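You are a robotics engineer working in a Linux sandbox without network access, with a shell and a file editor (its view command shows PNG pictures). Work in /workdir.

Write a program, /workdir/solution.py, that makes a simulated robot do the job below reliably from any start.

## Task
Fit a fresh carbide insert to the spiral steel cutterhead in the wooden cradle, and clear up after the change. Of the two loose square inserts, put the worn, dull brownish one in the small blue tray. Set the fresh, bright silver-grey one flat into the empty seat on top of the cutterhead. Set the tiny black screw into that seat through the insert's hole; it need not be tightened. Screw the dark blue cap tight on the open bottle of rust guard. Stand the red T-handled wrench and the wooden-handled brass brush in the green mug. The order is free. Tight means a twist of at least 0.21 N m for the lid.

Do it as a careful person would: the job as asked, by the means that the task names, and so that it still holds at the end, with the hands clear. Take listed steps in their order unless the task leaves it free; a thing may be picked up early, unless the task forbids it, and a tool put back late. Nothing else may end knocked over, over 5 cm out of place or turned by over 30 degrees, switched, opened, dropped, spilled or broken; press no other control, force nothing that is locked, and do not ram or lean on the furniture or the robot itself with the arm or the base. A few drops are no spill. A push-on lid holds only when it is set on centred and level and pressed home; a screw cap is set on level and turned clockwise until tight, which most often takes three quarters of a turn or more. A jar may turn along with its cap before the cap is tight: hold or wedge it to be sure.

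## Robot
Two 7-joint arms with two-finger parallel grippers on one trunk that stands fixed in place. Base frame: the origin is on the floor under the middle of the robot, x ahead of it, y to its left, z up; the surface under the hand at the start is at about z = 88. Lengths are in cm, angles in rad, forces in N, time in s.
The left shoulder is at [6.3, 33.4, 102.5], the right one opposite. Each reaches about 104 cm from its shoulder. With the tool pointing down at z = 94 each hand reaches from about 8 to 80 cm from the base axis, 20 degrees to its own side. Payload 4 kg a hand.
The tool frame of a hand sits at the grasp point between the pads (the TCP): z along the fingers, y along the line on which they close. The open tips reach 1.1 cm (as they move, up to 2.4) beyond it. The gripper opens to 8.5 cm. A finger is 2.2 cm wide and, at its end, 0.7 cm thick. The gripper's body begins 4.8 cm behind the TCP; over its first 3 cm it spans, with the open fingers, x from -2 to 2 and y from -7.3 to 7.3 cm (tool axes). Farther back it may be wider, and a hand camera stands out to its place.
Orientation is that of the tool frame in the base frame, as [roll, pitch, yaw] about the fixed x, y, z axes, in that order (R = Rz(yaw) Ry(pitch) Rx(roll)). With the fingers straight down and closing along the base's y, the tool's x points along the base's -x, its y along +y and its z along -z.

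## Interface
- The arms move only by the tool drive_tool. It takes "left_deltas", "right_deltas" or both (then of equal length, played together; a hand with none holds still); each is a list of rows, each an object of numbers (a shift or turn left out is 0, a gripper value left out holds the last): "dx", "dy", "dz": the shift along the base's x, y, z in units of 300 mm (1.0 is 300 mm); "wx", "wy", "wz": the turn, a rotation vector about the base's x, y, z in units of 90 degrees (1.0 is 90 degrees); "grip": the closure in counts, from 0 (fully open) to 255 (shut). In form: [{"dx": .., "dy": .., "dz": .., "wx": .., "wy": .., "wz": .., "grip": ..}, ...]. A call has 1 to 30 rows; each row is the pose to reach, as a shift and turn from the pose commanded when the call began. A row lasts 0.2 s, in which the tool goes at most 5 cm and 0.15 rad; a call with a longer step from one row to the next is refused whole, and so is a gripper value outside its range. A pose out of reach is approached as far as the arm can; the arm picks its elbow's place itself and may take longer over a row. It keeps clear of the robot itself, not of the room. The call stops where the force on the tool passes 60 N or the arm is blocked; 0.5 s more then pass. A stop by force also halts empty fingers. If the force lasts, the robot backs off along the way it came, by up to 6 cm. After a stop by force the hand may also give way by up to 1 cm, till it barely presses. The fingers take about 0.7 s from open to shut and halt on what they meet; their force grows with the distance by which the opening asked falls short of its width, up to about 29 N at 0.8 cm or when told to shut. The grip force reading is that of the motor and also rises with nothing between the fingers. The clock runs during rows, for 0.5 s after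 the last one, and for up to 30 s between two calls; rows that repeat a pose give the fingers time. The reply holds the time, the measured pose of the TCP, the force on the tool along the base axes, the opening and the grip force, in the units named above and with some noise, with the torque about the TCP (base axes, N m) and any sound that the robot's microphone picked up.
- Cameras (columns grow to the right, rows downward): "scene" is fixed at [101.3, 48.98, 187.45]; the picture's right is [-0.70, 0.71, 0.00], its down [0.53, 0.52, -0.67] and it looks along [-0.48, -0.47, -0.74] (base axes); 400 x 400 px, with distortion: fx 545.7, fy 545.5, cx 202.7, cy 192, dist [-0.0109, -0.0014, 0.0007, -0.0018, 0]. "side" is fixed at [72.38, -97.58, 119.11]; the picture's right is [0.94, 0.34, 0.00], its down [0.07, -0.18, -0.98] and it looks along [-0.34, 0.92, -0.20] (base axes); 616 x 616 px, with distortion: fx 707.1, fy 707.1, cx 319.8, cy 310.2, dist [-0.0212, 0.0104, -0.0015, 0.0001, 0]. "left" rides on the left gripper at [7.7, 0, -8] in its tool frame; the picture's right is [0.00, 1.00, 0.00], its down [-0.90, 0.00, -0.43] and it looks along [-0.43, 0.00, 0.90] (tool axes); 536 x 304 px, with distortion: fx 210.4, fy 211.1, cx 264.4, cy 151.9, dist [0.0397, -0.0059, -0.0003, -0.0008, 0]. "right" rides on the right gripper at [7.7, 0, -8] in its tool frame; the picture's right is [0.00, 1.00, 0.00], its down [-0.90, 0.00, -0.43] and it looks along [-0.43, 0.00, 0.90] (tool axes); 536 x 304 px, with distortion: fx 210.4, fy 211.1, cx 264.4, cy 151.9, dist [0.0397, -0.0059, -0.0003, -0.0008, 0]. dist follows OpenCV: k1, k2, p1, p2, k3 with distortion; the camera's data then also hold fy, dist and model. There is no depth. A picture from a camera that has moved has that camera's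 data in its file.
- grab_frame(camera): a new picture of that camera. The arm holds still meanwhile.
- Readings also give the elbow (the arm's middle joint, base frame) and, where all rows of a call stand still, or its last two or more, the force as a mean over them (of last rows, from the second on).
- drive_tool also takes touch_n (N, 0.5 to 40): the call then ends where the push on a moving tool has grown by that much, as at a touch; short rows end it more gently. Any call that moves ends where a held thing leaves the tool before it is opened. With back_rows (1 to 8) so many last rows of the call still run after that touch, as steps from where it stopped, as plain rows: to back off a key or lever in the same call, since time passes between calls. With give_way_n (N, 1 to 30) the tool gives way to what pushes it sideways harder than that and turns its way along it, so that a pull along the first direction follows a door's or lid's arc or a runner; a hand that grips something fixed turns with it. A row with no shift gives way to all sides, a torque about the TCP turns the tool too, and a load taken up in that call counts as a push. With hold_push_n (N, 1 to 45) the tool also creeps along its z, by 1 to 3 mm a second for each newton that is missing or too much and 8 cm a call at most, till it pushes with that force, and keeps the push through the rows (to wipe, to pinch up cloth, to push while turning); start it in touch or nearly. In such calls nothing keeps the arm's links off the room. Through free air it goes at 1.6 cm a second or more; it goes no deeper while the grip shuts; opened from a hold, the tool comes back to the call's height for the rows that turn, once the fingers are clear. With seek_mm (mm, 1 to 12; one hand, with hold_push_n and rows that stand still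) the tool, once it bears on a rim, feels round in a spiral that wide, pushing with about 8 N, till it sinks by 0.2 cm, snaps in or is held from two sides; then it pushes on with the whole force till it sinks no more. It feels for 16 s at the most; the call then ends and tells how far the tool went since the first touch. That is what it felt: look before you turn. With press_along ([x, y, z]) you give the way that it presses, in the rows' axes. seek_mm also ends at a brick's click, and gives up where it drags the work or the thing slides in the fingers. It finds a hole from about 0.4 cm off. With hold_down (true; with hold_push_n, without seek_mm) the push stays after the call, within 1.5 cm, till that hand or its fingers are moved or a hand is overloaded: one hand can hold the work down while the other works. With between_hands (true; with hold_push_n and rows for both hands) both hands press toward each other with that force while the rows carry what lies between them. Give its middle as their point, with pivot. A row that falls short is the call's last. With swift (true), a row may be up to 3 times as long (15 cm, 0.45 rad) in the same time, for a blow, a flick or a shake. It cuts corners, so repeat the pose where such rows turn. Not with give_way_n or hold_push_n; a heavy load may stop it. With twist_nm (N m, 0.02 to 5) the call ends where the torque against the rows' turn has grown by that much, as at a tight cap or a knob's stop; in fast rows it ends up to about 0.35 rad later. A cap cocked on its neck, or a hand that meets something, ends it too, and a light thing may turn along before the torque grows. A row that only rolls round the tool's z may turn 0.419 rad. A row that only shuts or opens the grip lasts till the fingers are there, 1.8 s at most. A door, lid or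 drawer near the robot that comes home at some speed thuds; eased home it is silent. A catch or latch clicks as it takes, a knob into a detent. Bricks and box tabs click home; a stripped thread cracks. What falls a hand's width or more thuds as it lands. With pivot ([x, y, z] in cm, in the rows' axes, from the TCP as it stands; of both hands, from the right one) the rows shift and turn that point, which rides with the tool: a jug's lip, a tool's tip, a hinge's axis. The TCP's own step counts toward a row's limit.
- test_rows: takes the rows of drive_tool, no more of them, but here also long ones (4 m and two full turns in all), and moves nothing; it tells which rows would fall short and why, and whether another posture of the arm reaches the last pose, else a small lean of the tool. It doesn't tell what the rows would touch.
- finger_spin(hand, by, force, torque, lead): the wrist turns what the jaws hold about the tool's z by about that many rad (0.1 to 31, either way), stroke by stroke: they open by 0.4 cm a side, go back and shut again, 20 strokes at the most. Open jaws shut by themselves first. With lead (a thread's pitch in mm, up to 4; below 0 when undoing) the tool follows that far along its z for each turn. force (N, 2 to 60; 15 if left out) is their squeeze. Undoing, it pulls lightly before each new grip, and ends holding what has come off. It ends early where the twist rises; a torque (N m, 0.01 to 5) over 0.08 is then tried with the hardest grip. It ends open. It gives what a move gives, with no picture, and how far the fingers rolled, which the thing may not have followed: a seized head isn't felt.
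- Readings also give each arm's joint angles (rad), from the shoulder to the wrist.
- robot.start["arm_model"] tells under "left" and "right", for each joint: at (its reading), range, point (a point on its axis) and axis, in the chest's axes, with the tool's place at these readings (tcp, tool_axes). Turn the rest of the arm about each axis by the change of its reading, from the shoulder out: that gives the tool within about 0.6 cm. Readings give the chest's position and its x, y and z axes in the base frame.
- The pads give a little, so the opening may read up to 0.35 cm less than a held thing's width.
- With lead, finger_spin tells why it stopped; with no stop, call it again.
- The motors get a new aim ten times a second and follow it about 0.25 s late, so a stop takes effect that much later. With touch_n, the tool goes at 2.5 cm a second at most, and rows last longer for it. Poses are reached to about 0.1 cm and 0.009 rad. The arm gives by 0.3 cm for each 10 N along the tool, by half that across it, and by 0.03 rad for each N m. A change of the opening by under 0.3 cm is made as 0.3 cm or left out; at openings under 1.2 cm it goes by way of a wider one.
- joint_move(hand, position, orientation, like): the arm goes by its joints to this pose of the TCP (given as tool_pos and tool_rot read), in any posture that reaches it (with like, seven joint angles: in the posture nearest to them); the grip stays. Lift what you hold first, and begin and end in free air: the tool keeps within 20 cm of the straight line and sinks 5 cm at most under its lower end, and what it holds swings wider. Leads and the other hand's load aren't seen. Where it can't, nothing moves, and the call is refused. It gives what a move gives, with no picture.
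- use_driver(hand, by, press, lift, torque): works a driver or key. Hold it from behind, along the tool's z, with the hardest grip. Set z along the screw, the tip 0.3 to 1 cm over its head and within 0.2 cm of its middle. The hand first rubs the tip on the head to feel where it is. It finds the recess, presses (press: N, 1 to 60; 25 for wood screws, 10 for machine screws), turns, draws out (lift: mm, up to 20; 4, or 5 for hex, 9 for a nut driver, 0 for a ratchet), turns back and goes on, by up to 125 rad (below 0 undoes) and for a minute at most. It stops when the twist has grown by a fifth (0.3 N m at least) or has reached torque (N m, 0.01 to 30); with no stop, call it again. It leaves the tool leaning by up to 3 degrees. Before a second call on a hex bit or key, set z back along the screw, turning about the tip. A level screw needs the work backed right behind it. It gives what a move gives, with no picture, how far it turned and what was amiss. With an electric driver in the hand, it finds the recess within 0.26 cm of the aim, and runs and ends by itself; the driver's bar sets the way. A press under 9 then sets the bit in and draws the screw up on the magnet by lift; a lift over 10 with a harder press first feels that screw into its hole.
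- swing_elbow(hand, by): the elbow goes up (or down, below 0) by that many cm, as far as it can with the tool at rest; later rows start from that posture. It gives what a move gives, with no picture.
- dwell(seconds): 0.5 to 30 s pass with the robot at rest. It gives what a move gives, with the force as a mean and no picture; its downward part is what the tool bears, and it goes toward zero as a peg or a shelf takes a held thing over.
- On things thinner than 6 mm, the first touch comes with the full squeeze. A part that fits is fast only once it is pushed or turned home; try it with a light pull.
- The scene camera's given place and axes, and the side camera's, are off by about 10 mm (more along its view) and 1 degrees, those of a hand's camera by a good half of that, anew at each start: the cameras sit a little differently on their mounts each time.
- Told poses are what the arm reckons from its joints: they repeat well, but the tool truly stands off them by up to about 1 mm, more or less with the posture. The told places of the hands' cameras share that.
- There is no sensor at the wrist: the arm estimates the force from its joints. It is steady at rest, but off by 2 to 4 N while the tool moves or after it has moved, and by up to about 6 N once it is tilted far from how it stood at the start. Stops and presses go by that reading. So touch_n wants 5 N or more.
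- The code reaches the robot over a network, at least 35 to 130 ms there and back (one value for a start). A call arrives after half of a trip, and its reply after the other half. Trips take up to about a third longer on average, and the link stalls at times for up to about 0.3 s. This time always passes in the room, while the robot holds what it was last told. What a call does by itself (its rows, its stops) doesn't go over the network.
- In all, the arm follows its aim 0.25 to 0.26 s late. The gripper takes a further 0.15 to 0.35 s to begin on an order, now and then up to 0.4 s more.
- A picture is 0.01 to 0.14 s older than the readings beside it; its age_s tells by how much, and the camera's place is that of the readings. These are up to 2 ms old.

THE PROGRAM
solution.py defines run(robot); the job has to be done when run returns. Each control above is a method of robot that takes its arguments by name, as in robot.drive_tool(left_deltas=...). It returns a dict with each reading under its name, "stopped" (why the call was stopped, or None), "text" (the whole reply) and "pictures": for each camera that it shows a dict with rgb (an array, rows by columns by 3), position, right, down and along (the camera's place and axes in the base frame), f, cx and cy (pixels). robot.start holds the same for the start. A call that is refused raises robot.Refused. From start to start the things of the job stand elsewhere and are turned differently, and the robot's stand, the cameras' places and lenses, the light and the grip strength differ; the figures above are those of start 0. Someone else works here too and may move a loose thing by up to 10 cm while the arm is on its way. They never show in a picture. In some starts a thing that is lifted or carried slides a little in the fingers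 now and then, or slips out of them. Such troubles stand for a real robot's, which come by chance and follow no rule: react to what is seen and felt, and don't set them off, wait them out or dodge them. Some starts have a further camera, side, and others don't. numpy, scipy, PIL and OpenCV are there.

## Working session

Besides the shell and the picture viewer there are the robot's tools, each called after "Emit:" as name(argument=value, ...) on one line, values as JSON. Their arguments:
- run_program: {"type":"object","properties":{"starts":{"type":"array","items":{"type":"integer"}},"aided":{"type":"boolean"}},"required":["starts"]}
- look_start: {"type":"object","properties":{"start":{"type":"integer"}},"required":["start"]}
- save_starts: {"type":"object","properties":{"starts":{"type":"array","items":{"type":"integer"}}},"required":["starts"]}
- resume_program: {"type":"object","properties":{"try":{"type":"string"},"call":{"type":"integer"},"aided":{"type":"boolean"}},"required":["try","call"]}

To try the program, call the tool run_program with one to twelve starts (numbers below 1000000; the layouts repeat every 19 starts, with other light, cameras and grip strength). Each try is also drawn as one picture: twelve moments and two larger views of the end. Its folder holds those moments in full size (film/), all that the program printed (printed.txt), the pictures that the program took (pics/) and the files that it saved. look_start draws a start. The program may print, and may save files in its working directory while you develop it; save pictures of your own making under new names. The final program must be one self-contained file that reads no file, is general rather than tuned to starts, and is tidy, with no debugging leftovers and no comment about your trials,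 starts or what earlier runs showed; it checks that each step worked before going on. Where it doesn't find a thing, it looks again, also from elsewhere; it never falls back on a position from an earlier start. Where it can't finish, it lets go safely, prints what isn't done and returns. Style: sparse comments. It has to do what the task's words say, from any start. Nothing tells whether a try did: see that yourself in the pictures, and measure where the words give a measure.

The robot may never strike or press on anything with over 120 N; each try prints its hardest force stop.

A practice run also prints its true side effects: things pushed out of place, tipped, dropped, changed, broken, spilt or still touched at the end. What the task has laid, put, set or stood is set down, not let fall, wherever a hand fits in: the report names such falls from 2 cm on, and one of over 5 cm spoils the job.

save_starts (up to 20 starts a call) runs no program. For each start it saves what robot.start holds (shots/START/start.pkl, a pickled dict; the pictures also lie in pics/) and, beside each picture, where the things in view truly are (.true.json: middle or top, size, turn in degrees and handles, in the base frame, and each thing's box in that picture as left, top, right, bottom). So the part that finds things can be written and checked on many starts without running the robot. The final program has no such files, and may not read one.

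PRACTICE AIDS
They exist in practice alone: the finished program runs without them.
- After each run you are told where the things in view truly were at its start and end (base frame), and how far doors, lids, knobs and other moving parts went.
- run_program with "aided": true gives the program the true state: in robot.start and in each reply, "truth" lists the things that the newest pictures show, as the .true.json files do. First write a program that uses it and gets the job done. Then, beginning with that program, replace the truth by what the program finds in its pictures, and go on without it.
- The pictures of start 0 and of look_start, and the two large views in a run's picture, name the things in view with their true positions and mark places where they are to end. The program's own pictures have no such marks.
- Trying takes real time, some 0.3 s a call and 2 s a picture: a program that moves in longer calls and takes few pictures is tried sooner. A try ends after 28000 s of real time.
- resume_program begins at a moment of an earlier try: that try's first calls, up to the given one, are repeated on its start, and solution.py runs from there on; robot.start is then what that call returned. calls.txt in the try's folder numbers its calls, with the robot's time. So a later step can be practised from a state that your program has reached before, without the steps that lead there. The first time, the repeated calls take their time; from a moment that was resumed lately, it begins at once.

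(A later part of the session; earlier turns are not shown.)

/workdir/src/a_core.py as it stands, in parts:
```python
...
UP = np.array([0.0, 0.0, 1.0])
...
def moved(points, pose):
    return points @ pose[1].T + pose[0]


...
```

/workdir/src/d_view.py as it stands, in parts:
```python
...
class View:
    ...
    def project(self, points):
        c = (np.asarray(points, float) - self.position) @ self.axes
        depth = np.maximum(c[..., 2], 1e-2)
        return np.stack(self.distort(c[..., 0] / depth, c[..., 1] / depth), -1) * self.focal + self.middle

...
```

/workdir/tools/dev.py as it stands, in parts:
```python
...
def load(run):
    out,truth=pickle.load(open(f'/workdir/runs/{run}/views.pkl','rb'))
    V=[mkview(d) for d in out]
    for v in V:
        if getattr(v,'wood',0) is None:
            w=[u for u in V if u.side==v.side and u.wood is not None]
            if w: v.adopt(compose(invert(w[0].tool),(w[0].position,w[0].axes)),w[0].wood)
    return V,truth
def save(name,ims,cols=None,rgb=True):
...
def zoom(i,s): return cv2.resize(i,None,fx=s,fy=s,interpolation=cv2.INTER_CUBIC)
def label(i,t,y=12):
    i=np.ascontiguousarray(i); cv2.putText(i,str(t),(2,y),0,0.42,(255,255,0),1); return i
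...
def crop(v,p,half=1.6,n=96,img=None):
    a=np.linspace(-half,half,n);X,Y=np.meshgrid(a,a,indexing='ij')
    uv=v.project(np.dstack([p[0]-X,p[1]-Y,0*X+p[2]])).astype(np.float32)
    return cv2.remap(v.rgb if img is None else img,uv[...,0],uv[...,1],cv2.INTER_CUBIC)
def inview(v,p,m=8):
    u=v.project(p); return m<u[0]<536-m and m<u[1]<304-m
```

```bash
cd /workdir && for s in 39 42; do echo "## $s"; awk '/== step fresh/,/== step wrench/' runs/031_start$s/log.txt | cut -c1-170; done; cat src/x_dev.py | head -150
```

```text
## 39
== step fresh #86 t 214.6
  sight fresh v24 score 1.00 at [ 29.6 -10.9] yaw 68
  locate fresh 1 score 0.94 at [ 38.4 -11.9] yaw 79 cpu 0.19
  sight fresh v25 score 0.94 at [ 38.4 -11.9] yaw 79
  sight fresh v26 score 1.00 at [ 38.4 -11.9] yaw 79
  sight fresh v27 score 0.87 at [ 38.4 -11.9] yaw 79
  plan fresh left 1.56 True [ 38.4 -11.9  90.4] yaw -101 lean 0 cpu 0.46
   # 99 drive_tool 228.4 ['stopped in row 9 (left hand): touch']
  feel True left #99 t 228.4 [ 38.45 -12.    90.46] F [0.5 0.9 3.5] open 2.23 0.0
    squeeze 1.42 1.49 11.1 90.48
  squeezed left #101 t 231.9 [ 38.52 -12.    90.48] F [3.1 2.3 5.5] open 1.49 11.1
  load fresh v28 share 1.0 [-0.09 -0.    2.23] pitch 0.0  open 1.49 10.9
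  took left #103 t 233.9 [ 38.37 -11.92  93.23] F [0.3 2.1 0.1] open 1.49 10.9
  sight seat v29 score 0.99 at [53. 12.] yaw -18
  load fresh v30 share 1.0 [-0.08  0.    2.23] pitch 0.0  open 1.49 10.8
  sight seat v31 score 0.99 at [53.  11.9] yaw -18
   # 113 drive_tool 247.5 ['stopped in row 9 (left hand): touch']
  feel True left #113 t 247.5 [53.14 11.78 97.93] F [0.9 2.5 1.6] open 1.49 10.6
  TROUBLE in confirm the fresh is not where it was set
  confirm fresh v32 share 0.86 off [ 0.17 -0.12]
  locate fresh 2 NONE cpu 0.39
  locate fresh 3 NONE cpu 0.5
  locate fresh 12 NONE cpu 1.35
  locate fresh 12 NONE cpu 1.23
  TROUBLE in find the fresh is nowhere to be seen
== step wrench #183 t 351.8
## 42
== step fresh #83 t 214.9
  sight fresh v24 score 1.00 at [ 40.4 -26.4] yaw 65
  sight fresh v25 score 0.94 at [ 40.4 -26.4] yaw 65
  plan fresh right 1.23 True [ 40.4 -26.4  90.4] yaw 155 lean 0 cpu 0.14
   # 91 drive_tool 227.5 ['stopped in row 9 (right hand): touch']
  feel True right #91 t 227.5 [ 40.42 -26.35  90.37] F [-0.7  1.9  1.2] open 2.29 0.1
    squeeze 1.42 1.49 6.9 90.39
  squeezed right #93 t 230.8 [ 40.43 -26.38  90.39] F [-2.5  2.2  4.5] open 1.49 6.9
  load fresh v26 share 0.98 [-0.04 -0.    2.14] pitch 0.0  open 1.49 6.8
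  took right #95 t 232.8 [ 40.45 -26.36  93.17] F [-1.4 -0.4 -1.2] open 1.49 6.8
  sight seat v27 score 1.00 at [47.9 17. ] yaw -18
  load fresh v28 share 0.98 [-0.03 -0.    2.14] pitch 0.0  open 1.49 7.3
  sight seat v29 score 1.00 at [47.9 17. ] yaw -18
   # 104 drive_tool 246.8 ['stopped in row 10 (right hand): touch']
  feel True right #104 t 246.8 [47.99 16.95 97.79] F [-1.2  0.8  2.3] open 1.49 6.7
  confirm fresh v30 share 0.81 off [-0.    0.04]
   result fresh {}
== step screw #107 t 249.6
  locate screw 1 score 0.85 at [27.7 20.4] yaw 0 cpu 0.21
  sight screw v31 score 0.85 at [27.7 20.4] yaw 0
  sight screw v32 score 0.86 at [27.5 20.4] yaw 0
  sight screw v33 score 0.82 at [27.5 20.4] yaw 0
  plan screw right 1.25 True [27.5 20.4 90.4] yaw -45 lean 0 cpu 0.67
    squeeze 0.9 0.93 0.1 90.64
    squeeze 0.88 0.93 0.6 90.65
    squeeze 0.86 0.87 1.6 90.68
  squeezed right #123 t 273.3 [27.48 20.37 90.68] F [-2.2  1.8  0.8] open 0.87 1.6
  load screw v34 share 0.0 [0.   0.   1.91] pitch 0.0  open 0.81 0.0
  TROUBLE in take the screw slipped out
  locate screw 2 score 1.00 at [27.3 20.7] yaw 0 cpu 0.43
== step screw #131 t 281.7
  sight screw v37 score 0.79 at [27.5 20.5] yaw 0
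  sight screw v38 score 0.76 at [27.5 20.4] yaw 0
  plan screw right 1.25 True [27.5 20.4 90.4] yaw -45 lean 0 cpu 0.24
    squeeze 0.9 0.84 0.9 90.71
  squeezed right #139 t 292.8 [27.5  20.49 90.71] F [-1.   0.2 -1. ] open 0.84 0.9
  load screw v39 share 0.0 [0.   0.   1.94] pitch 0.0  open 0.81 0.0
  TROUBLE in take the screw slipped out
  locate screw 2 score 1.00 at [27.3 20.9] yaw 0 cpu 0.46
== step screw #147 t 301.3
  sight screw v42 score 0.86 at [27.5 20.8] yaw 0
  sight screw v43 score 0.82 at [27.5 20.7] yaw 0
  plan screw right 1.25 True [27.5 20.7 90.4] yaw -45 lean 0 cpu 0.24
    squeeze 0.9 0.84 0.4 90.68
    squeeze 0.88 0.87 0.1 90.69
    squeeze 0.86 0.84 0.5 90.7
    squeeze 0.84 0.84 0.2 90.7
    squeeze 0.82 0.87 0.0 90.7
    squeeze 0.8 0.81 0.6 90.72
    squeeze 0.78 0.84 1.3 90.66
  squeezed right #168 t 334.2 [27.51 20.72 90.66] F [-2.2  1.2  0.7] open 0.84 1.3
  load screw v44 share 0.5 [0.   0.   1.89] pitch 0.0  open 0.84 0.7
  took right #170 t 336.2 [27.47 20.71 93.44] F [-2.3  0.2 -1.7] open 0.84 0.7
  sight seat v45 score 0.96 at [47.9 17. ] yaw -18
  load screw v46 share 0.6 [0.   0.   1.89] pitch 0.0  open 0.84 1.4
  sight seat v47 score 0.96 at [47.9 16.9] yaw -18
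   # 179 drive_tool 350.3 ['stopped in row 9 (right hand): touch']
  feel True right #179 t 350.3 [47.97 16.92 97.88] F [-1.2  0.7  1.1] open 0.87 18.3
  confirm screw v48 share 0.82 off [ 0.14 -0.05]
   result screw {}
== step wrench #182 t 353.3
# ---- dev overlay: logging and picture collection
import pickle,time,traceback
LOG=open('log.txt','w')
def log(*a):
    print(*[np.round(x,2) if isinstance(x,(float,np.ndarray)) else x for x in a],file=LOG,flush=True)
DEV=dict(n=0,truth={},views=[],tag='start',cell=None)
TN={'worn':'worn carbide insert','fresh':'carbide insert','screw':'insert screw','tray':'insert tray','seat':'top insert seat_top','cap':'lid','bottle':'rust guard bottle','mug':'mug','wrench':'star wrench','brush':'brass brush'}
def note_truth(r):
    new={}
    for t in r.get('truth') or []:
        k=t['name']+('_top' if 'top' in t else '')
        if t['name'] in ('bench dog','bench chisel'): k+='%d,%d'%(round(t['centre'][0]/3),round(t['centre'][1]/3))
        new[k]=t
        o=DEV['truth'].get(k)
        if o and 'centre' in t and norm(np.subtract(o['centre'],t['centre']))>0.25 and (DEV['cell'] is None or TN.get(DEV.get('cur'))!=k):
            log('   !! moved',k,o['centre'],'->',t['centre'],'yaw',o['yaw'],t['yaw'],'tilt',t['tilt'])
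    DEV['truth'].update(new); return new
_call=Cell.call
def call(self,name,**a):
    DEV['cell']=self
    try: r=_call(self,name,**a)
    except Trouble as e:
        log('   REFUSED',name,e); raise
    DEV['n']+=1
    DEV['new']=note_truth(r)
    if name=='finger_spin' and not DEV.get('keys'): DEV['keys']=1; log('   keys',[k for k in r if not k.startswith(('left','right'))])
    if 'time_s' in r:
        odd=[l[:200] for l in r['text'].split('\n') if l.strip() and (not l.startswith(('left','right','chest','time_s')) or 'reach' in l)]
        odd=[o.replace("; the commanded pose now lies on the row's line, as far along as the tool got",'').replace('the force on the tool changed by as much as was asked','touch') for o in odd]
        if odd and name!='grab_frame': log('   #',DEV['n'],name,r['time_s'],odd)
    return r
Cell.call=call
_look=Arm.look
def look(self):
    v=_look(self)
    import inspect
    fr=[f.function for f in inspect.stack()[1:7] if f.function not in('g','<listcomp>','glance')]
    d={k:x for k,x in v.__dict__.items() if k not in('paints','free')}
    d['rgb']=cv2.imencode('.png',v.rgb)[1].tobytes()
    d.update(side=self.side,tag=fr[0]+' '+str(DEV.get('what')),calls=fr,truth=dict(DEV['truth']),seen=list(DEV['new']),n=DEV['n'],held=self.held.name if self.held else None,cur=DEV.get('cur'),grasp=self.grasp,spots={k:tuple(x) for k,x in self.cell.spots.items()},index=len(DEV['views']))
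    DEV['views'].append(d)
    return v
Arm.look=look
def st(a,tag):
    log(' ',tag,a.side,'#%d'%DEV['n'],'t',a.cell.state['time_s'],a.pose[0],'F',a.read('ft_force'),'open',a.opening,a.squeeze)
def tell(name):
    t=DEV['truth'].get(TN[name],{}); return {k:t[k] for k in ('centre','yaw','tilt','foot_top_z') if k in t}
def wrap_log(cls,fn,after=None):
    f=getattr(cls,fn)
    def g(self,*a,**k):
        t=time.process_time()
        try: r=f(self,*a,**k)
        except Trouble as e:
            log('  TROUBLE in',fn,e); raise
        if after: after(self,r,a,time.process_time()-t)
        return r
    setattr(cls,fn,g)
def step_log(fn,nm=None):
    f=getattr(Job,fn)
    def g(self,*a):
        DEV['cur']=nm or a[0]; log('== step',DEV['cur'],'#%d'%DEV['n'],'t',self.state['time_s'])
        r=f(self,*a); log('   result',DEV['cur'],tell(DEV['cur'])); return r
    setattr(Job,fn,g)
step_log('close_bottle','cap');step_log('discard_worn','worn');step_log('fill_seat');step_log('stand')
def split_attitude(R):
    axis = np.cross(-UP, R[:, 2])
    swing = unit(axis) * math.atan2(norm(axis), -R[2, 2])
    return swing, bearing((turn(-swing) @ R)[:, 0])
def desc(pose):
    s,y=split_attitude(pose[1]); return f'{np.round(pose[0],1)} yaw {math.degrees(y):.0f} lean {math.degrees(norm(s)):.0f}'
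wrap_log(Job,'approach',lambda s,r,a,t:log('  plan',r.name,r.arm.side,float(r.score),r.direct,desc(r.pose),'cpu',t))
wrap_log(Job,'take',lambda s,r,a,t:st(r,'took'))
wrap_log(Job,'relay_spot',lambda s,r,a,t:log('  relay',r.p,math.degrees(r.yaw),'cpu',t))
wrap_log(Job,'steady_bottle',lambda s,r,a,t:(log('  hold',desc(r)),st(a[0],'holding')))
wrap_log(Job,'squeeze_lightly',lambda s,r,a,t:st(a[0],'squeezed'))
wrap_log(Arm,'feel',lambda s,r,a,t:st(s,f'feel {r}'))
wrap_log(Arm,'reset',lambda s,r,a,t:log('  reset',s.side,s.read('joint angles')))
_grip=Arm.grip
def grip(self,width,rows=1,**k):
    _grip(self,width,rows,**k)
    if rows==4 and (width<1.7 and DEV['cur']!='screw' or width<1.2): log('    squeeze',width,self.opening,self.squeeze,self.pose[0][2])
Arm.grip=grip
_route=Arm.route
def route(self,q,start,goal,*a):
    r=_route(self,q,start,goal,*a)
    if r[0]<0: log('  route merit',self.side,float(r[0]),desc(start),'->',desc(goal))
    return r
Arm.route=route
def true_spot(name,T=None):
    T=T or DEV['truth']
    t=T.get(TN[name])
    if name=='mug' and t is None:
        t=T['mug_top']; return Spot(at_height(t['top'],BENCH+MUG_TALL),math.radians(t['yaw']))
    if t is None: return None
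    c=np.array(t.get('centre',t.get('top')),float); y=math.radians(t['yaw'])
    if name in('worn','fresh'): return Spot(at_height(c,BENCH+INSERT_THICK) if c[2]<88.2 else c+UP*0.12,y)
    if name=='seat': return Spot(at_height(c+[0.04,0,0],BENCH+SEAT_HIGH),y+PI/2)
    if name=='mug':
        return Spot(at_height(c-heading(y)*1.87,BENCH+MUG_TALL),y)
    if name=='wrench': return Spot(at_height(c+heading(y+PI/2)*6,BENCH+0.97),y-PI/2)
    if name=='brush': return Spot(at_height(c+heading(y)*10-heading(y+PI/2)*0.75,BENCH+0.9),y+PI,0,0,PI)
    return Spot(at_height(c,t['foot_top_z'][1]),y)
def err(name,spot):
    try: t=true_spot(name)
    except Exception: t=None
    if spot is None: return 'NONE'+(' true %s'%tell(name) if t else '')
    if name in RODS and t:
        tr=DEV['truth'][TN[name]]; d=moved(np.array([6,0,-0.05] if name=='wrench' else [10,0.75,0]),frame_of(spot))-tr['centre']
        return f"score {spot.score:.2f} at {np.round(spot.p,1)} ypr {np.degrees(spot[1:2]+spot[3:]).round()} err {np.round(d,2)} {math.degrees(wrap(spot.yaw-t.yaw,PI)):.0f} tilt {tr['tilt']} z {tr['foot_top_z']}"+(' BIG' if norm(d)>0.5 else '')
    e=f'score {spot.score:.2f} at {np.round(spot.p[:2],1)} yaw {math.degrees(spot.yaw):.0f}'
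    if t: e+=f' err {np.round((spot.p-t.p)[:2],2)} {math.degrees(wrap(spot.yaw-t.yaw,SYMMETRY[name])):.0f}'+(' BIG' if apart(spot.p,t.p)>0.45 else '')
    return e
def tagged(fn,pick):
    f=getattr(Cell,fn)
    def g(self,*a,**k):
        DEV['what']=pick(a); return f(self,*a,**k)
    setattr(Cell,fn,g)
for fn in ('sight','find','confirm','confirm_standing'): tagged(fn,lambda a:a[0])
tagged('measure_load',lambda a:a[0].held.name)
wrap_log(Cell,'sight',lambda s,r,a,t:log('  sight',a[0],'v%d'%(len(DEV['views'])-1),err(a[0],r)))
wrap_log(Cell,'locate',lambda s,r,a,t:log('  locate',a[0],len(a[1]),err(a[0],r),'cpu',t))
wrap_log(Cell,'confirm'); wrap_log(Cell,'confirm_standing'); wrap_log(Cell,'find')
_snap=snap
def snap(*a):
    r=_snap(*a); DEV['snap']=r; return r
def load_log(s,r,a,t):
    arm=a[0]; n=arm.held.name; tr=DEV['truth'].get(TN[n]); e=''
    if tr and TN[n] in DEV['new']:
        c=arm.pose[1].T@(np.array(tr['centre'])-arm.pose[0]); m=arm.grasp[0]+arm.grasp[1]@({'wrench':[6,0,0],'brush':[10,0.75,0]}.get(n,[0,0,-TOPS[n]/2]))
        e=f"err {np.round(m-c,2)} tilt {tr['tilt']}"
    log('  load',n,'v%d'%(len(DEV['views'])-1),'share',DEV['snap'][1],arm.grasp[0],'pitch',math.degrees(math.asin(arm.grasp[1][2,0])),e,'open',arm.opening,arm.squeeze)
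wrap_log(Cell,'measure_load',load_log)
_confirm=Cell.confirm
def confirm(self,name,arm,spot,within):
    try: _confirm(self,name,arm,spot,within)
    finally: log('  confirm',name,'v%d'%(len(DEV['views'])-1),'share',DEV['snap'][1],'off',(DEV['snap'][0][0]-spot.p)[:2])
Cell.confirm=confirm
_standing=standing
def standing(*a):
    r=_standing(*a); log('  standing',a[0],float(r[1]),'foot',r[0][0]-a[2].p,'lean',math.degrees(math.acos(r[0][1][2,0]))); return r
wrap_log(Arm,'calibrate',lambda s,r,a,t:log('  calibrated',s.side,DEV['snap'][1],'wood',s.wood))
_run=run
def run(robot):
    note_truth(robot.start)
    try: _run(robot)
    except Exception:
        log(traceback.format_exc()); print(traceback.format_exc()[-600:])
    finally:
        log('end #',DEV['n'],'t',DEV['cell'].state['time_s'],'cpu',time.process_time(),'views',len(DEV['views']))
        pickle.dump((DEV['views'],DEV['truth']),open('views.pkl','wb'))
```

```bash
cd /workdir/tools && cat > t17.py <<'EOF'
from dev import *
ims=[]
V,T=load('031_start39')
s=V[31].spots['seat'][0]
for i in (29,31,32): ims.append(label(crop(V[i],s+UP*0.25,2.2,240),f'39 v{i}'))
V,T=load('031_start42')
s=V[29].spots['seat'][0]
for i in (30,47,48): ims.append(label(crop(V[i],s+UP*0.25,2.2,240),f'42 v{i}'))
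for i in (31,32,33,34,37,38,39,42,43,44,46):
    v=V[i]; p=v.spots.get('screw',(None,))[0]
    if i in (34,39,44,46): u=v.project(moved(np.array([0,0,2.0]),v.tool))
    else: u=v.project(np.array([27.5,20.5,88.4]))
    u=u.astype(int); ims.append(label(zoom(cv2.copyMakeBorder(v.rgb,40,40,40,40,0)[u[1]+10:u[1]+70,u[0]+10:u[0]+70],4),f'42 v{i}'))
save('a',ims,6)
EOF
python t17.py
```

```text
(no output)
```

View /workdir/view/a.png

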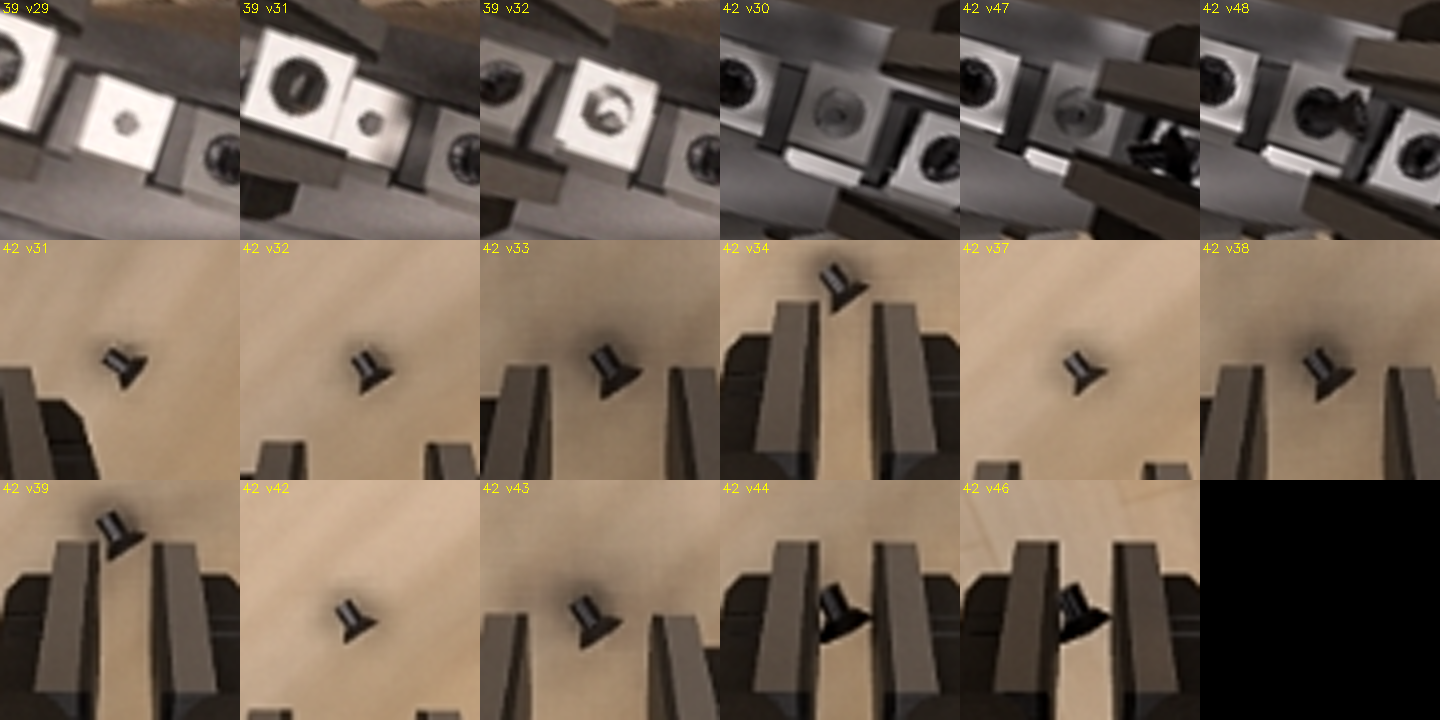

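Emit:
run_program(starts=[42], aided=true)

```text
start 42: the program ran to its end; ended at 451 s after 207 calls; force stops 0; side effects: none; picture: runs/032_start42/film.png
truly, at the start (base frame, cm): worn carbide insert middle [33.7, 5.4, 88.1], turned 66.0 degrees; insert tray middle [24.9, 3.7, 88.8], turned -116.0 degrees; carbide insert middle [40.5, -26.4, 88.1], turned -25.0 degrees; top insert seat top [47.9, 17.0, 95.2], turned -108.0 degrees; insert screw middle [32.3, 20.2, 88.4], turned 158.0 degrees; rust guard bottle middle [22.4, -30.3, 96.1], turned 144.0 degrees; star wrench middle [70.5, -6.0, 88.9], turned -12.0 degrees; mug top [30.0, 48.2, 88.7], turned 65.0 degrees; brass brush middle [56.1, 16.9, 88.9], turned -87.0 degrees; helical cutterhead middle [47.9, 18.0, 92.3], turned -90.0 degrees; cutterhead cradle middle [47.9, 17.0, 90.3], turned -90.0 degrees; lid middle [25.0, -15.0, 88.8], turned -90.0 degrees; polishing block middle [48.4, -16.0, 89.6], turned -5.0 degrees; bench dog middle [63.4, 22.0, 89.1], turned -10.0 degrees; walnut panel middle [50.9, -29.0, 88.9], turned -90.0 degrees; waterstone middle [47.4, 46.0, 89.8], turned -90.0 degrees
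truly, at the end (base frame, cm): worn carbide insert middle [24.9, 3.7, 88.5], turned 64.0 degrees; insert tray middle [24.9, 3.7, 88.8], turned -116.0 degrees; carbide insert middle [48.0, 17.0, 95.4], turned -108.0 degrees; top insert seat top [47.9, 17.0, 95.2], turned -108.0 degrees; insert screw middle [47.9, 17.0, 95.6], turned -98.0 degrees; rust guard bottle middle [22.2, -30.2, 96.1], turned 144.0 degrees; star wrench middle [30.7, 48.6, 94.3], turned 29.0 degrees; mug top [30.0, 48.2, 88.7], turned 65.0 degrees; brass brush middle [28.5, 47.8, 98.7], turned 59.0 degrees; mug middle [30.8, 49.8, 92.7], turned 65.0 degrees; wax tin lid middle [40.4, -55.0, 91.6], turned -90.0 degrees; beech blank middle [27.4, -53.0, 90.0], turned -85.0 degrees; lid middle [22.2, -30.2, 103.8], turned 0.0 degrees; wax tin middle [40.4, -55.0, 89.9], turned -90.0 degrees; wooden mallet middle [39.4, -71.0, 91.0], turned 2.0 degrees; waterstone middle [47.4, 46.0, 89.8], turned -90.0 degrees
all done
```

```bash
cd /workdir && grep -n "moved\|== step" runs/032_start42/log.txt | cut -c1-170; awk '/== step screw/,/== step wrench/' runs/032_start42/log.txt | cut -c1-170; echo; grep -h "moved" runs/03[0]_*/log.txt runs/02[5-7]_*/log.txt | grep -v "lid\|rust guard\|wrench\|brush" | cut -c1-150 | head -30; cat src/c_arm.py
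```

```text
15:== step cap #34 t 64.2
33:== step worn #63 t 162.6
50:== step fresh #87 t 206.2
67:== step screw #111 t 241.7
83:== step wrench #135 t 279.5
103:== step brush #177 t 374.5
== step screw #111 t 241.7
  sight screw v31 score 1.00 at [32.3 20.1] yaw 0 err [ 0.   -0.07] -0
  sight screw v32 score 0.94 at [32.3 20.1] yaw 0 err [-0.   -0.05] -0
  plan screw right 1.25 True [32.3 20.1 90.4] yaw -68 lean 0 cpu 0.28
    squeeze 0.9 0.96 0.8 90.64
    squeeze 0.88 0.96 0.9 90.64
  squeezed right #121 t 259.6 [32.31 20.13 90.64] F [-2.3  1.   0.9] open 0.96 0.9
  load screw v33 share 0.92 [-0.02 -0.    1.87] pitch 0.0 err [-0.01 -0.   -0.04] tilt 0 open 0.96 1.1
  took right #123 t 261.6 [32.31 20.19 93.39] F [-1.7 -0.5 -1.4] open 0.96 1.1
  sight seat v34 score 0.97 at [47.9 17. ] yaw -18 err [-0.01 -0.04] 0
  load screw v35 share 1.0 [-0.01 -0.    1.87] pitch -0.0 err [-0.04  0.    0.  ] tilt 0 open 0.96 1.3
  sight seat v36 score 0.94 at [47.9 17. ] yaw -18 err [-0.03 -0.03] 0
   # 132 drive_tool 276.6 ['stopped in row 11 (right hand): touch']
  feel True right #132 t 276.6 [47.93 16.95 97.9 ] F [-0.6 -0.5  1.8] open 0.93 1.1
  confirm screw v37 share 0.86 off [0.06 0.02]
   result screw {'centre': [47.9, 17.0, 95.6], 'yaw': -98.0, 'tilt': 0, 'foot_top_z': [95.2, 96.0]}
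== step wrench #135 t 279.5

   REFUSED joint_move it found no way there; nothing moved
   !! moved insert tray [24.9, 3.7, 88.8] -> [23.6, 11.8, 88.8] yaw -116.0 -115.0 tilt 0


class Arm:
    """Motion of one arm and its gripper."""

    def __init__(self, cell, side):
        self.cell, self.side, self.sign = cell, side, 1 if side == "left" else -1
        self.chain = Chain(cell.state, side)
        self.held = self.grasp = self.other = self.wood = None
        first = cell.state["pictures"][side]
        axes = Rotation.from_matrix(np.array([first["right"], first["down"], first["along"]], float).T).as_matrix()
        self.mount = compose(invert(self.pose), (np.array(first["position"], float), axes))

    def read(self, name):
        return np.array(self.cell.state[f"{self.side}_{name}"], float)

    @property
    def pose(self):
        return self.read("tool_pos"), Rotation.from_euler("xyz", self.read("tool_rot")).as_matrix()

    @property
    def opening(self):
        return float(self.read("opening"))

    @property
    def squeeze(self):
        return float(self.read("finger_force"))

    @property
    def load(self):
        return placed(RODS[self.held.name], self.grasp) if self.held and self.held.name in RODS else NOTHING

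    def look(self):
        return View(self.cell.call("grab_frame", camera=self.side)["pictures"][self.side], self)

    def calibrate(self, views):
        """Learn the colour of the bench, and the camera's true place from how it sees the open fingers."""
        shades = np.vstack([view.shades()[:190:3, 150:390:3].reshape(-1, 3) for view in views])
        self.wood = np.median(shades[shades[:, 0] > np.median(shades[:, 0]) - 0.15], 0)
        own = copy(views[0])
        brightest = np.max([view.rgb.mean(2) for view in views if abs(view.opening - own.opening) < 0.2], 0).astype(np.float32)
        (own.position, own.axes), own.paints, own.free = self.mount, {"dark": -brightest / 100}, np.ones_like(brightest)
        edges = [("dark", edge) for edge in finger_edges(own.opening)]
        frame, _ = snap([own], edges[:6], (np.zeros(3), np.eye(3)), (1, 1, 1, 0, 0, 0), (24, 20, 16, 10, 6, 4))
        frame, share = snap([own], edges, frame, (3, 3, 3, 0.05, 0.05, 0.05), (3, 2, 1.5, 1.5, 1.5))
        if share > 0.7:
            self.mount = compose(invert(frame), self.mount)
        for view in views:
            view.adopt(self.mount, self.wood)

    def eye_pose(self, eye, R):
        """The tool pose that puts the camera at eye."""
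        return np.asarray(eye, float) - R @ self.mount[0], R

    def play(self, poses, width=None, **options):
        """Drive through poses; returns why the arm stopped, or None."""
        p0, R0 = self.pose
        for first in range(0, len(poses), 30):
            part = poses[first:first + 30]
            rows = [dict(zip(("dx", "dy", "dz", "wx", "wy", "wz"),
                             np.r_[(p - p0) / 30, turn_vector(R @ R0.T) / (PI / 2)].tolist())) for p, R in part]
            if width is not None:
                for row in rows:
                    row["grip"] = float(np.clip(255 * (1 - width / WIDE), 0, 255))
            reply = self.cell.call("drive_tool", **{f"{self.side}_deltas": rows}, **options)
            if reply["stopped"] or "out of reach" in reply["text"]:
                return reply["stopped"] or "out of reach"
            p0, R0 = part[-1]
        return None

    def grip(self, width, rows=1, **options):
        self.play([self.pose] * rows, width, **options)

    def line(self, goal, pace=4.0, **options):
        """Go straight to goal; a stop on the way is trouble."""
        for _ in range(3):
            stop = self.play(sweep(self.pose, goal, pace) + [goal], **options)
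            if not stop:
                return
            if "held thing" not in stop:
                break
            if self.held:
                self.cell.check_load(self)
        raise Trouble(f"{self.side} arm: {stop}")

    def feel(self, shift, pace=0.1, force=6.0):
        """Shift the tool until it touches; returns whether it did."""
        p, R = self.pose
        stop = self.play(sweep((p, R), (p + shift, R), pace), touch_n=force)
        if stop and "reach" in stop:
            raise Trouble(f"{self.side} arm: {stop}")
        return bool(stop)

    def settle(self, goal, within=0.06):
        """Come to goal closely; very short moves are not made, so each correction goes by way of a hop."""
        self.line(goal, 1.0)
        for _ in range(4):
            there = apart(self.pose[0], goal[0]) < within and abs(self.pose[0][2] - goal[0][2]) < 2 * within
            if there or norm(self.read("ft_force")) > 9:
                break
            self.play([raised(goal, 0.3)] * 2 + [goal] * 2)

    def balls(self, poses, elbows, width, load):
        """For each pose, the balls of the hand, the forearm and the load."""
        hand = hand_balls(width)
        shares = np.array([0.2, 0.4, 0.6, 0.8, 1.0])[:, None]
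        return np.array([np.vstack([
            placed(hand, pose), np.c_[self.chain.wrist(pose) * (1 - shares) + elbow * shares, np.full(5, 5.0)],
            placed(load, pose)]) for pose, elbow in zip(poses, elbows)])

    def body(self, laden=True):
        elbow, shares = self.read("elbow"), np.linspace(0, 0.8, 5)[:, None]
        upper = np.c_[self.chain.shoulder * (1 - shares) + elbow * shares, np.full(5, 6.0)]
        balls = self.balls([self.pose], [elbow], self.opening, self.load if laden else NOTHING)[0]
        return np.vstack([balls[:FINGER_BALLS:2] + [0, 0, 0, 0.5], balls[FINGER_BALLS:], upper])

    def room(self, poses, elbows, width, load, skip=(), company=True):
        """For each pose, the least distance to the things on the bench and to the other arm."""
        balls = self.balls(poses, elbows, width, load)
        gaps = self.cell.distance(balls[..., :3], skip) - balls[..., 3]
        bulk = slice(FINGER_BALLS, balls.shape[1] - len(load))
        gaps[:, bulk] = np.minimum(gaps[:, bulk], 3 * (balls[:, bulk, 2] - balls[:, bulk, 3] - CLUTTER + 1.0))
        if company:
            gaps = np.minimum(gaps, cloud(self.other.body())(balls[..., :3]) - balls[..., 3] - 1.0)
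        return gaps.min(1)

    def ease(self, poses, width, load=NOTHING, skip=(), want=1.5, company=False):
        """How well the arm can stand at these poses: 1 with room to spare, below 0 if it cannot."""
        found = [self.chain.posture(pose) for pose in poses]
        if any(posture is None for posture in found):
            return -9.0
        slack = min(self.chain.slack(q) for q, _ in found)
        if slack < 0.05:
            return slack - 5.0
        room = self.room(poses, [elbow for _, elbow in found], width, load, skip, company).min()
        return min((slack - 0.05) / 0.4, room / want, 1.0) + 0.05 * min(slack, 1.0)

    def lifted(self, pose, z):
        """The pose at least as high as z, drawn toward the shoulder as far as the reach asks."""
        p, R = at_height(pose[0], max(z, pose[0][2])), pose[1]
        inward = unit(at_height(self.chain.shoulder - self.chain.wrist(pose), 0))
        limit = min(self.chain.upper + self.chain.fore - 2.5, max(norm(self.chain.wrist(pose) - self.chain.shoulder), 68))
        for _ in range(40):
            if norm(self.chain.wrist((p, R)) - self.chain.shoulder) <= limit + 0.01 or p[2] == pose[0][2]:
                break
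            p = p + inward
        return p, R

    def route(self, q, start, goal, pace, skip):
        """The lowest path with room to spare, else the best one; returns its merit, poses and last joint angles."""
        choice = (-99.0, [], q)
        hand = np.vstack([hand_balls(self.opening)[:FINGER_BALLS], self.load])
        ends = [self.room([pose], [self.chain.shoulder + UP * 40], self.opening, self.load, skip)[0] for pose in (start, goal)]
        for z in (BENCH + 8, BENCH + 14, BENCH + 18, BENCH + 23, BENCH + 29, BENCH + 36, BENCH + 43):
            top, over = self.lifted(start, z), self.lifted(goal, z)
            rise = [pose for a, b in self.stairs(start, top) for pose in sweep(a, b, 0.7 * pace)]
            fall = [pose for b, a in self.stairs(goal, over)[::-1] for pose in sweep(a, b, 0.7 * pace)]
            across = self.chain.glide(top, over, pace) or sweep(top, over, pace)
            path = rise + across + fall
            end, slack, elbows = self.chain.follow(q, path)
            if len(elbows) < len(path):
                continue
            wanted = np.r_[np.full(len(rise), min(0.8, ends[0] - 0.4)), np.full(len(across), 2.5),
                           np.full(len(fall), min(0.8, ends[1] - 0.4))]
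            for pose, end_room in zip((start, goal), ends):
                gone = np.array([norm(p - pose[0]) + 8 * norm(R - pose[1]) for p, R in path])
                wanted = np.minimum(wanted, min(1.0, end_room - 0.4) + 0.15 * gone)
            spare = (self.room(path, elbows, self.opening, self.load, skip) - wanted).min()
            lowest = min((lambda b: (b[:, 2] - b[:, 3]).min())(placed(hand, pose)) for pose in across)
            merit = min(spare, 20 * (slack - 0.03), lowest - CLUTTER - 0.3)
            if merit > choice[0]:
                choice = merit, path, end
            if merit >= 0:
                break
        return choice

    @staticmethod
    def stairs(low, high):
        """Legs from a pose to its lifted one, straight up at first."""
        climb = high[0][2] - low[0][2]
        if climb < 0.01:
            return []
        if apart(low[0], high[0]) < 0.01 or climb < 3:
            return [(low, high)]
        return [(low, raised(low, 2.5)), (raised(low, 2.5), high)]

    def leap(self, pose):
        """Go by the joints into the tidy posture; returns whether the robot agreed."""
        found = self.chain.posture(pose)
        try:
            return found is not None and not self.cell.call(
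                "joint_move", hand=self.side, position=pose[0].tolist(), like=found[0].tolist(),
                orientation=Rotation.from_matrix(pose[1]).as_euler("xyz").tolist())["stopped"]
        except Trouble:
            return False

    def tidy(self, q, pose):
        found = self.chain.posture(pose)
        return found is not None and abs(q[2]) < 0.8 and abs(q[6] - found[0][6]) < 1.6

    def reset(self, pace=4.0):
        """Rise to free air and take the tidy posture there."""
        home = at_height(self.chain.shoulder + heading(self.sign * 0.2) * 38, BENCH + 36), attitude(self.sign * 0.2)
        top = self.lifted(self.pose, BENCH + 34)
        self.play([pose for a, b in self.stairs(self.pose, top) for pose in sweep(a, b, pace)] or [top])
        if not self.leap(home):
            self.play(self.route(self.read("joint angles"), self.pose, home, pace, ())[1] or [self.pose])
            self.leap(home)

    def can_go(self, goal):
        return self.route(self.read("joint angles"), self.pose, goal, 4.0, ())[0] > -0.3

    def go(self, goal, pace=4.0, skip=()):
        """Travel to goal clear of everything known."""
        fresh = False
        for _ in range(5):
            merit, path, q = self.route(self.read("joint angles"), self.pose, goal, pace, skip)
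            untidy = not self.held and not self.other.held and not self.tidy(q, goal)
            if (merit < -0.3 or untidy) and not fresh:
                self.reset(pace)
                fresh = True
                continue
            if merit < -1.0:
                break
            stop = self.play(path + [goal])
            if not stop:
                if norm(self.pose[0] - goal[0]) > 0.3:
                    self.line(goal)
                return
            if "held thing" in stop:
                if self.held:
                    self.cell.check_load(self)
            elif fresh or "reach" not in stop:
                raise Trouble(f"{self.side} arm: {stop}")
        raise Trouble(f"the {self.side} arm finds no way there")

    def make_way(self):
        if not self.held:
            self.park()

    def park(self):
        goal = at_height(self.chain.shoulder + heading(self.sign * 0.8) * 34, BENCH + 34), attitude(self.sign * 0.8)
        if norm(self.pose[0] - goal[0]) > 2:
            self.go(goal)
```

```bash
cd /workdir && awk '/== step cap/,/== step fresh/' runs/031_start42/log.txt | cut -c1-150; cd tools; cat > t18.py <<'EOF'
from dev import *
V,T=load('031_start42')
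p=np.array([30,20.3,88.4])
ims=[label(crop(v,p,6,160),f'v{i} #{v.n} {v.tag}') for i,v in enumerate(V[:33]) if inview(v,p,3) and (p-v.position)@v.axes[:,2]>3]
save('a',ims,8)
EOF
python t18.py; head -c 1500 ../runs/031_start42/calls.txt; ls ../runs/031_start42 ../runs/031_start42/film
```

```text
== step cap #34 t 65.3
  sight cap v12 score 1.00 at [ 25. -15.] yaw 0
  sight cap v13 score 1.00 at [ 25. -15.] yaw 0
  plan cap right 0.9 True [ 25.  -15.   90.4] yaw 0 lean 0 cpu 0.32
  feel False right #40 t 97.2 [ 25.04 -15.01  90.64] F [-1.3  2.8  1.8] open 4.56 0.1
  load cap v14 share 0.96 [-0.01 -0.    1.04] pitch 0.0  open 2.94 26.0
  took right #44 t 101.6 [ 24.92 -15.    93.62] F [-0.2  0.5 -0.1] open 2.94 26.0
  sight bottle v15 score 0.77 at [ 22.3 -30.3] yaw 0
  sight bottle v16 score 0.78 at [ 22.3 -30.3] yaw 0
  hold [ 22.3 -30.3  95. ] yaw -150 lean 66
  holding left #52 t 118.0 [ 22.31 -30.35  94.97] F [-0.6 -0.4 -3.6] open 5.74 25.5
  sight bottle v17 score 0.67 at [ 22.3 -30.3] yaw 0
   # 55 drive_tool 122.1 ['stopped in row 7 (right hand): touch']
  feel True right #55 t 122.1 [ 22.31 -30.3  106.86] F [-1.2  1.6  0.2] open 2.94 25.8
   # 56 drive_tool 139.9 ['the right tool went since the first touch: [-0.01, -0.09, 0.01]']
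   keys ['stopped', 'text', 'time_s', 'chest position', 'chest axes', 'fingers rolled', 'strokes', 'pictures']
   # 57 finger_spin 169.7 ['fingers rolled: 4.573', 'strokes: 4', 'stopped: the twist at the wrist rose to the torque asked for']
  confirm cap v18 share 0.79 off [ 0.05 -0.06]
   result cap {}
== step worn #62 t 176.4
  reset right [-0.2   0.21  0.01  1.   -0.    1.94  0.01]
  sight worn v19 score 0.98 at [33.7  5.4] yaw 66
  sight worn v20 score 0.95 at [33.6  5.4] yaw 66
  plan worn right 1.56 True [33.6  5.4 90.4] yaw 66 lean 0 cpu 0.22
   # 72 drive_tool 199.9 ['stopped in row 10 (right hand): touch']
  feel True right #72 t 199.9 [33.66  5.44 90.36] F [-0.6  0.2  0.3] open 2.29 0.1
    squeeze 1.42 1.49 3.3 90.38
  squeezed right #74 t 203.5 [33.66  5.48 90.38] F [-2.9  1.2  4.9] open 1.49 3.3
  load worn v21 share 0.98 [-0.08 -0.    2.13] pitch 0.0  open 1.49 2.7
  took right #76 t 205.7 [33.65  5.37 93.16] F [-0.6  1.3 -2.3] open 1.49 2.7
  sight tray v22 score 0.95 at [24.9  3.7] yaw 64
   # 80 drive_tool 212.2 ['stopped in row 10 (right hand): touch']
  feel True right #80 t 212.2 [24.95  3.64 90.81] F [-2.   0.   1.1] open 1.49 3.2
  confirm worn v23 share 0.98 off [0.02 0.  ]
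   result worn {}
== step fresh #83 t 214.9
1 1.0 s drive_tool
2 8.9 s joint_move
3 9.9 s drive_tool
4 18.4 s joint_move
5 20.3 s drive_tool
6 21.1 s drive_tool
7 25.7 s drive_tool
8 25.8 s grab_frame
9 28.2 s drive_tool
10 28.3 s grab_frame
11 30.7 s drive_tool
12 30.8 s grab_frame
13 32.4 s drive_tool
14 34.6 s drive_tool
15 34.6 s grab_frame
16 37.1 s drive_tool
17 37.3 s grab_frame
18 39.9 s drive_tool
19 39.9 s grab_frame
20 44.6 s drive_tool
21 45.4 s drive_tool
22 50.0 s drive_tool
23 50.1 s grab_frame
24 53.0 s drive_tool
25 53.1 s grab_frame
26 56.3 s drive_tool
27 56.4 s grab_frame
28 58.0 s drive_tool
29 60.3 s drive_tool
30 60.4 s grab_frame
31 62.8 s drive_tool
32 62.9 s grab_frame
33 65.3 s drive_tool
34 65.4 s grab_frame
35 89.6 s drive_tool
36 93.8 s drive_tool
37 93.9 s grab_frame
38 95.3 s drive_tool
39 95.4 s grab_frame
40 97.2 s drive_tool
41 98.2 s drive_tool
42 99.6 s drive_tool
43 101.6 s drive_tool
44 101.7 s grab_frame
45 103.9 s drive_tool
46 104.0 s grab_frame
47 105.6 s drive_tool
48 112.5 s drive_tool
49 112.5 s grab_frame
50 115.0 s drive_tool
51 116.3 s drive_tool
52 118.0 s drive_tool
53 118.1 s grab_frame
54 120.1 s drive_tool
55 122.1 s drive_tool
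56 139.9 s drive_tool
57 169.7 s finger_spin
58 171.3 s drive_tool
59 172.8 s drive_tool
60 174.0 s drive_tool
61 176.4 s drive_tool
62 176.5 s grab_frame
63 183.2 s drive_tool
64 184.6 s drive_tool
65 185.8 s drive_tool
66 190.6 s joint_move
67 194.4 s drive_tool
68 194.5 s grab_frame
69 195.9 s drive_tool
70 196.0 s grab_frame
71 197.3 s dr../runs/031_start42:
calls.txt
film
film.png
log.txt
pics
printed.txt
solution.py
views.pkl

../runs/031_start42/film:
00_0s.png
01_26s.png
02_50s.png
03_90s.png
04_112s.png
05_170s.png
06_221s.png
07_260s.png
08_307s.png
09_361s.png
10_451s.png
11_508s.png
```

View /workdir/view/a.png

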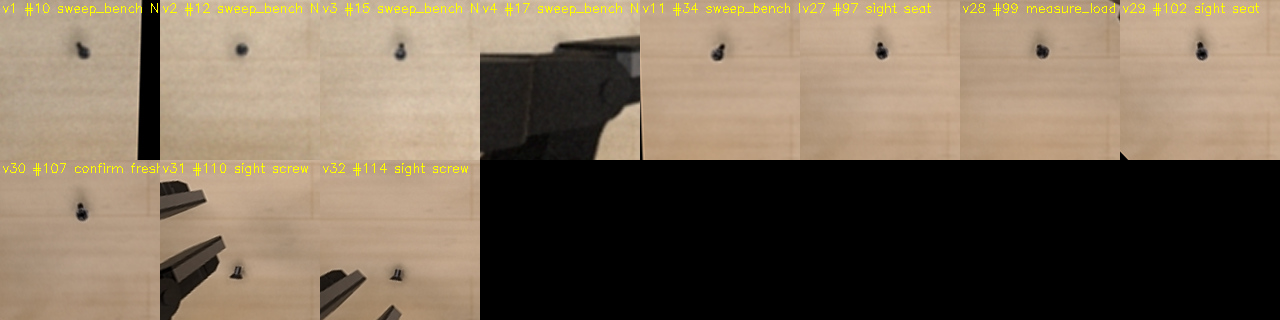

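```bash
cd /workdir && python - <<'EOF'
import pickle
V,T=pickle.load(open('runs/032_start42/views.pkl','rb'))
for k in T:
    if any(w in k for w in('seat','screw','carbide')): print(k,T[k])
EOF
sed -n 1,60p src/a_core.py; ls start0/pics; python -c "
import json;d=json.load(open('/workdir/start0/pics/000_scene.json'));print(d.keys())"
```

```text
worn carbide insert {'name': 'worn carbide insert', 'centre': [24.9, 3.7, 88.5], 'size': [1.5, 1.5, 0.2], 'yaw': 64.0, 'tilt': 0, 'foot_top_z': [88.4, 88.6]}
carbide insert {'name': 'carbide insert', 'centre': [48.0, 17.0, 95.4], 'size': [1.5, 1.5, 0.2], 'yaw': -108.0, 'tilt': 0, 'foot_top_z': [95.2, 95.5]}
top insert seat_top {'name': 'top insert seat', 'top': [47.9, 17.0, 95.2], 'size': [1.7, 1.7], 'yaw': -108.0}
insert screw {'name': 'insert screw', 'centre': [47.9, 17.0, 95.6], 'size': [1.0, 1.0, 0.8], 'yaw': -98.0, 'tilt': 0, 'foot_top_z': [95.2, 96.0]}
"""Fit the insert and its screw, cap the bottle and put the tools away. Lengths in cm, angles in rad."""
import math
from collections import namedtuple
from contextlib import suppress
from copy import copy
from functools import cached_property, partial
from itertools import product

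import cv2
import numpy as np
from scipy.ndimage import distance_transform_edt, gaussian_filter1d, map_coordinates
from scipy.spatial.transform import Rotation

PI = math.pi
UP = np.array([0.0, 0.0, 1.0])
DOWN = np.diag([1.0, -1.0, -1.0])
WIDE = 8.53
BENCH = 88.0
CLUTTER = BENCH + 4.2

INSERT_SIDE, INSERT_THICK = 1.5, 0.25
SCREW_WIDE, SCREW_TALL = 1.0, 0.77
SEAT_HIGH = 7.23
CAP_WIDE, CAP_TALL = 3.0, 1.6
BOTTLE_WIDE, BOTTLE_TALL = 5.8, 16.3
MUG_WIDE, MUG_TALL, MUG_FLOOR = 7.8, 9.5, 0.7
TRAY_HALF, TRAY_TALL = (4.25, 3.0), 1.6

Spot = namedtuple("Spot", "p yaw score pitch roll", defaults=(0.0,) * 4)


class Trouble(Exception):
    """A step did not work out."""


def best(options):
    return max(options, key=lambda option: option[0])


def ranked(options):
    return sorted(options, key=lambda option: -option[0])


def norm(v):
    return float(np.linalg.norm(v))


def unit(v):
    return np.asarray(v, float) / max(norm(v), 1e-9)


def apart(a, b):
    return math.hypot(a[0] - b[0], a[1] - b[1])


def turn(vector):
    return cv2.Rodrigues(np.asarray(vector, float))[0]


def turn_vector(matrix):
000_left.json
000_left.png
000_right.json
000_right.png
000_scene.json
000_scene.png
000_side.json
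000_side.png
dict_keys(['position', 'right', 'down', 'along', 'f', 'cx', 'cy', 'fy', 'dist', 'model', 'age_s'])
```

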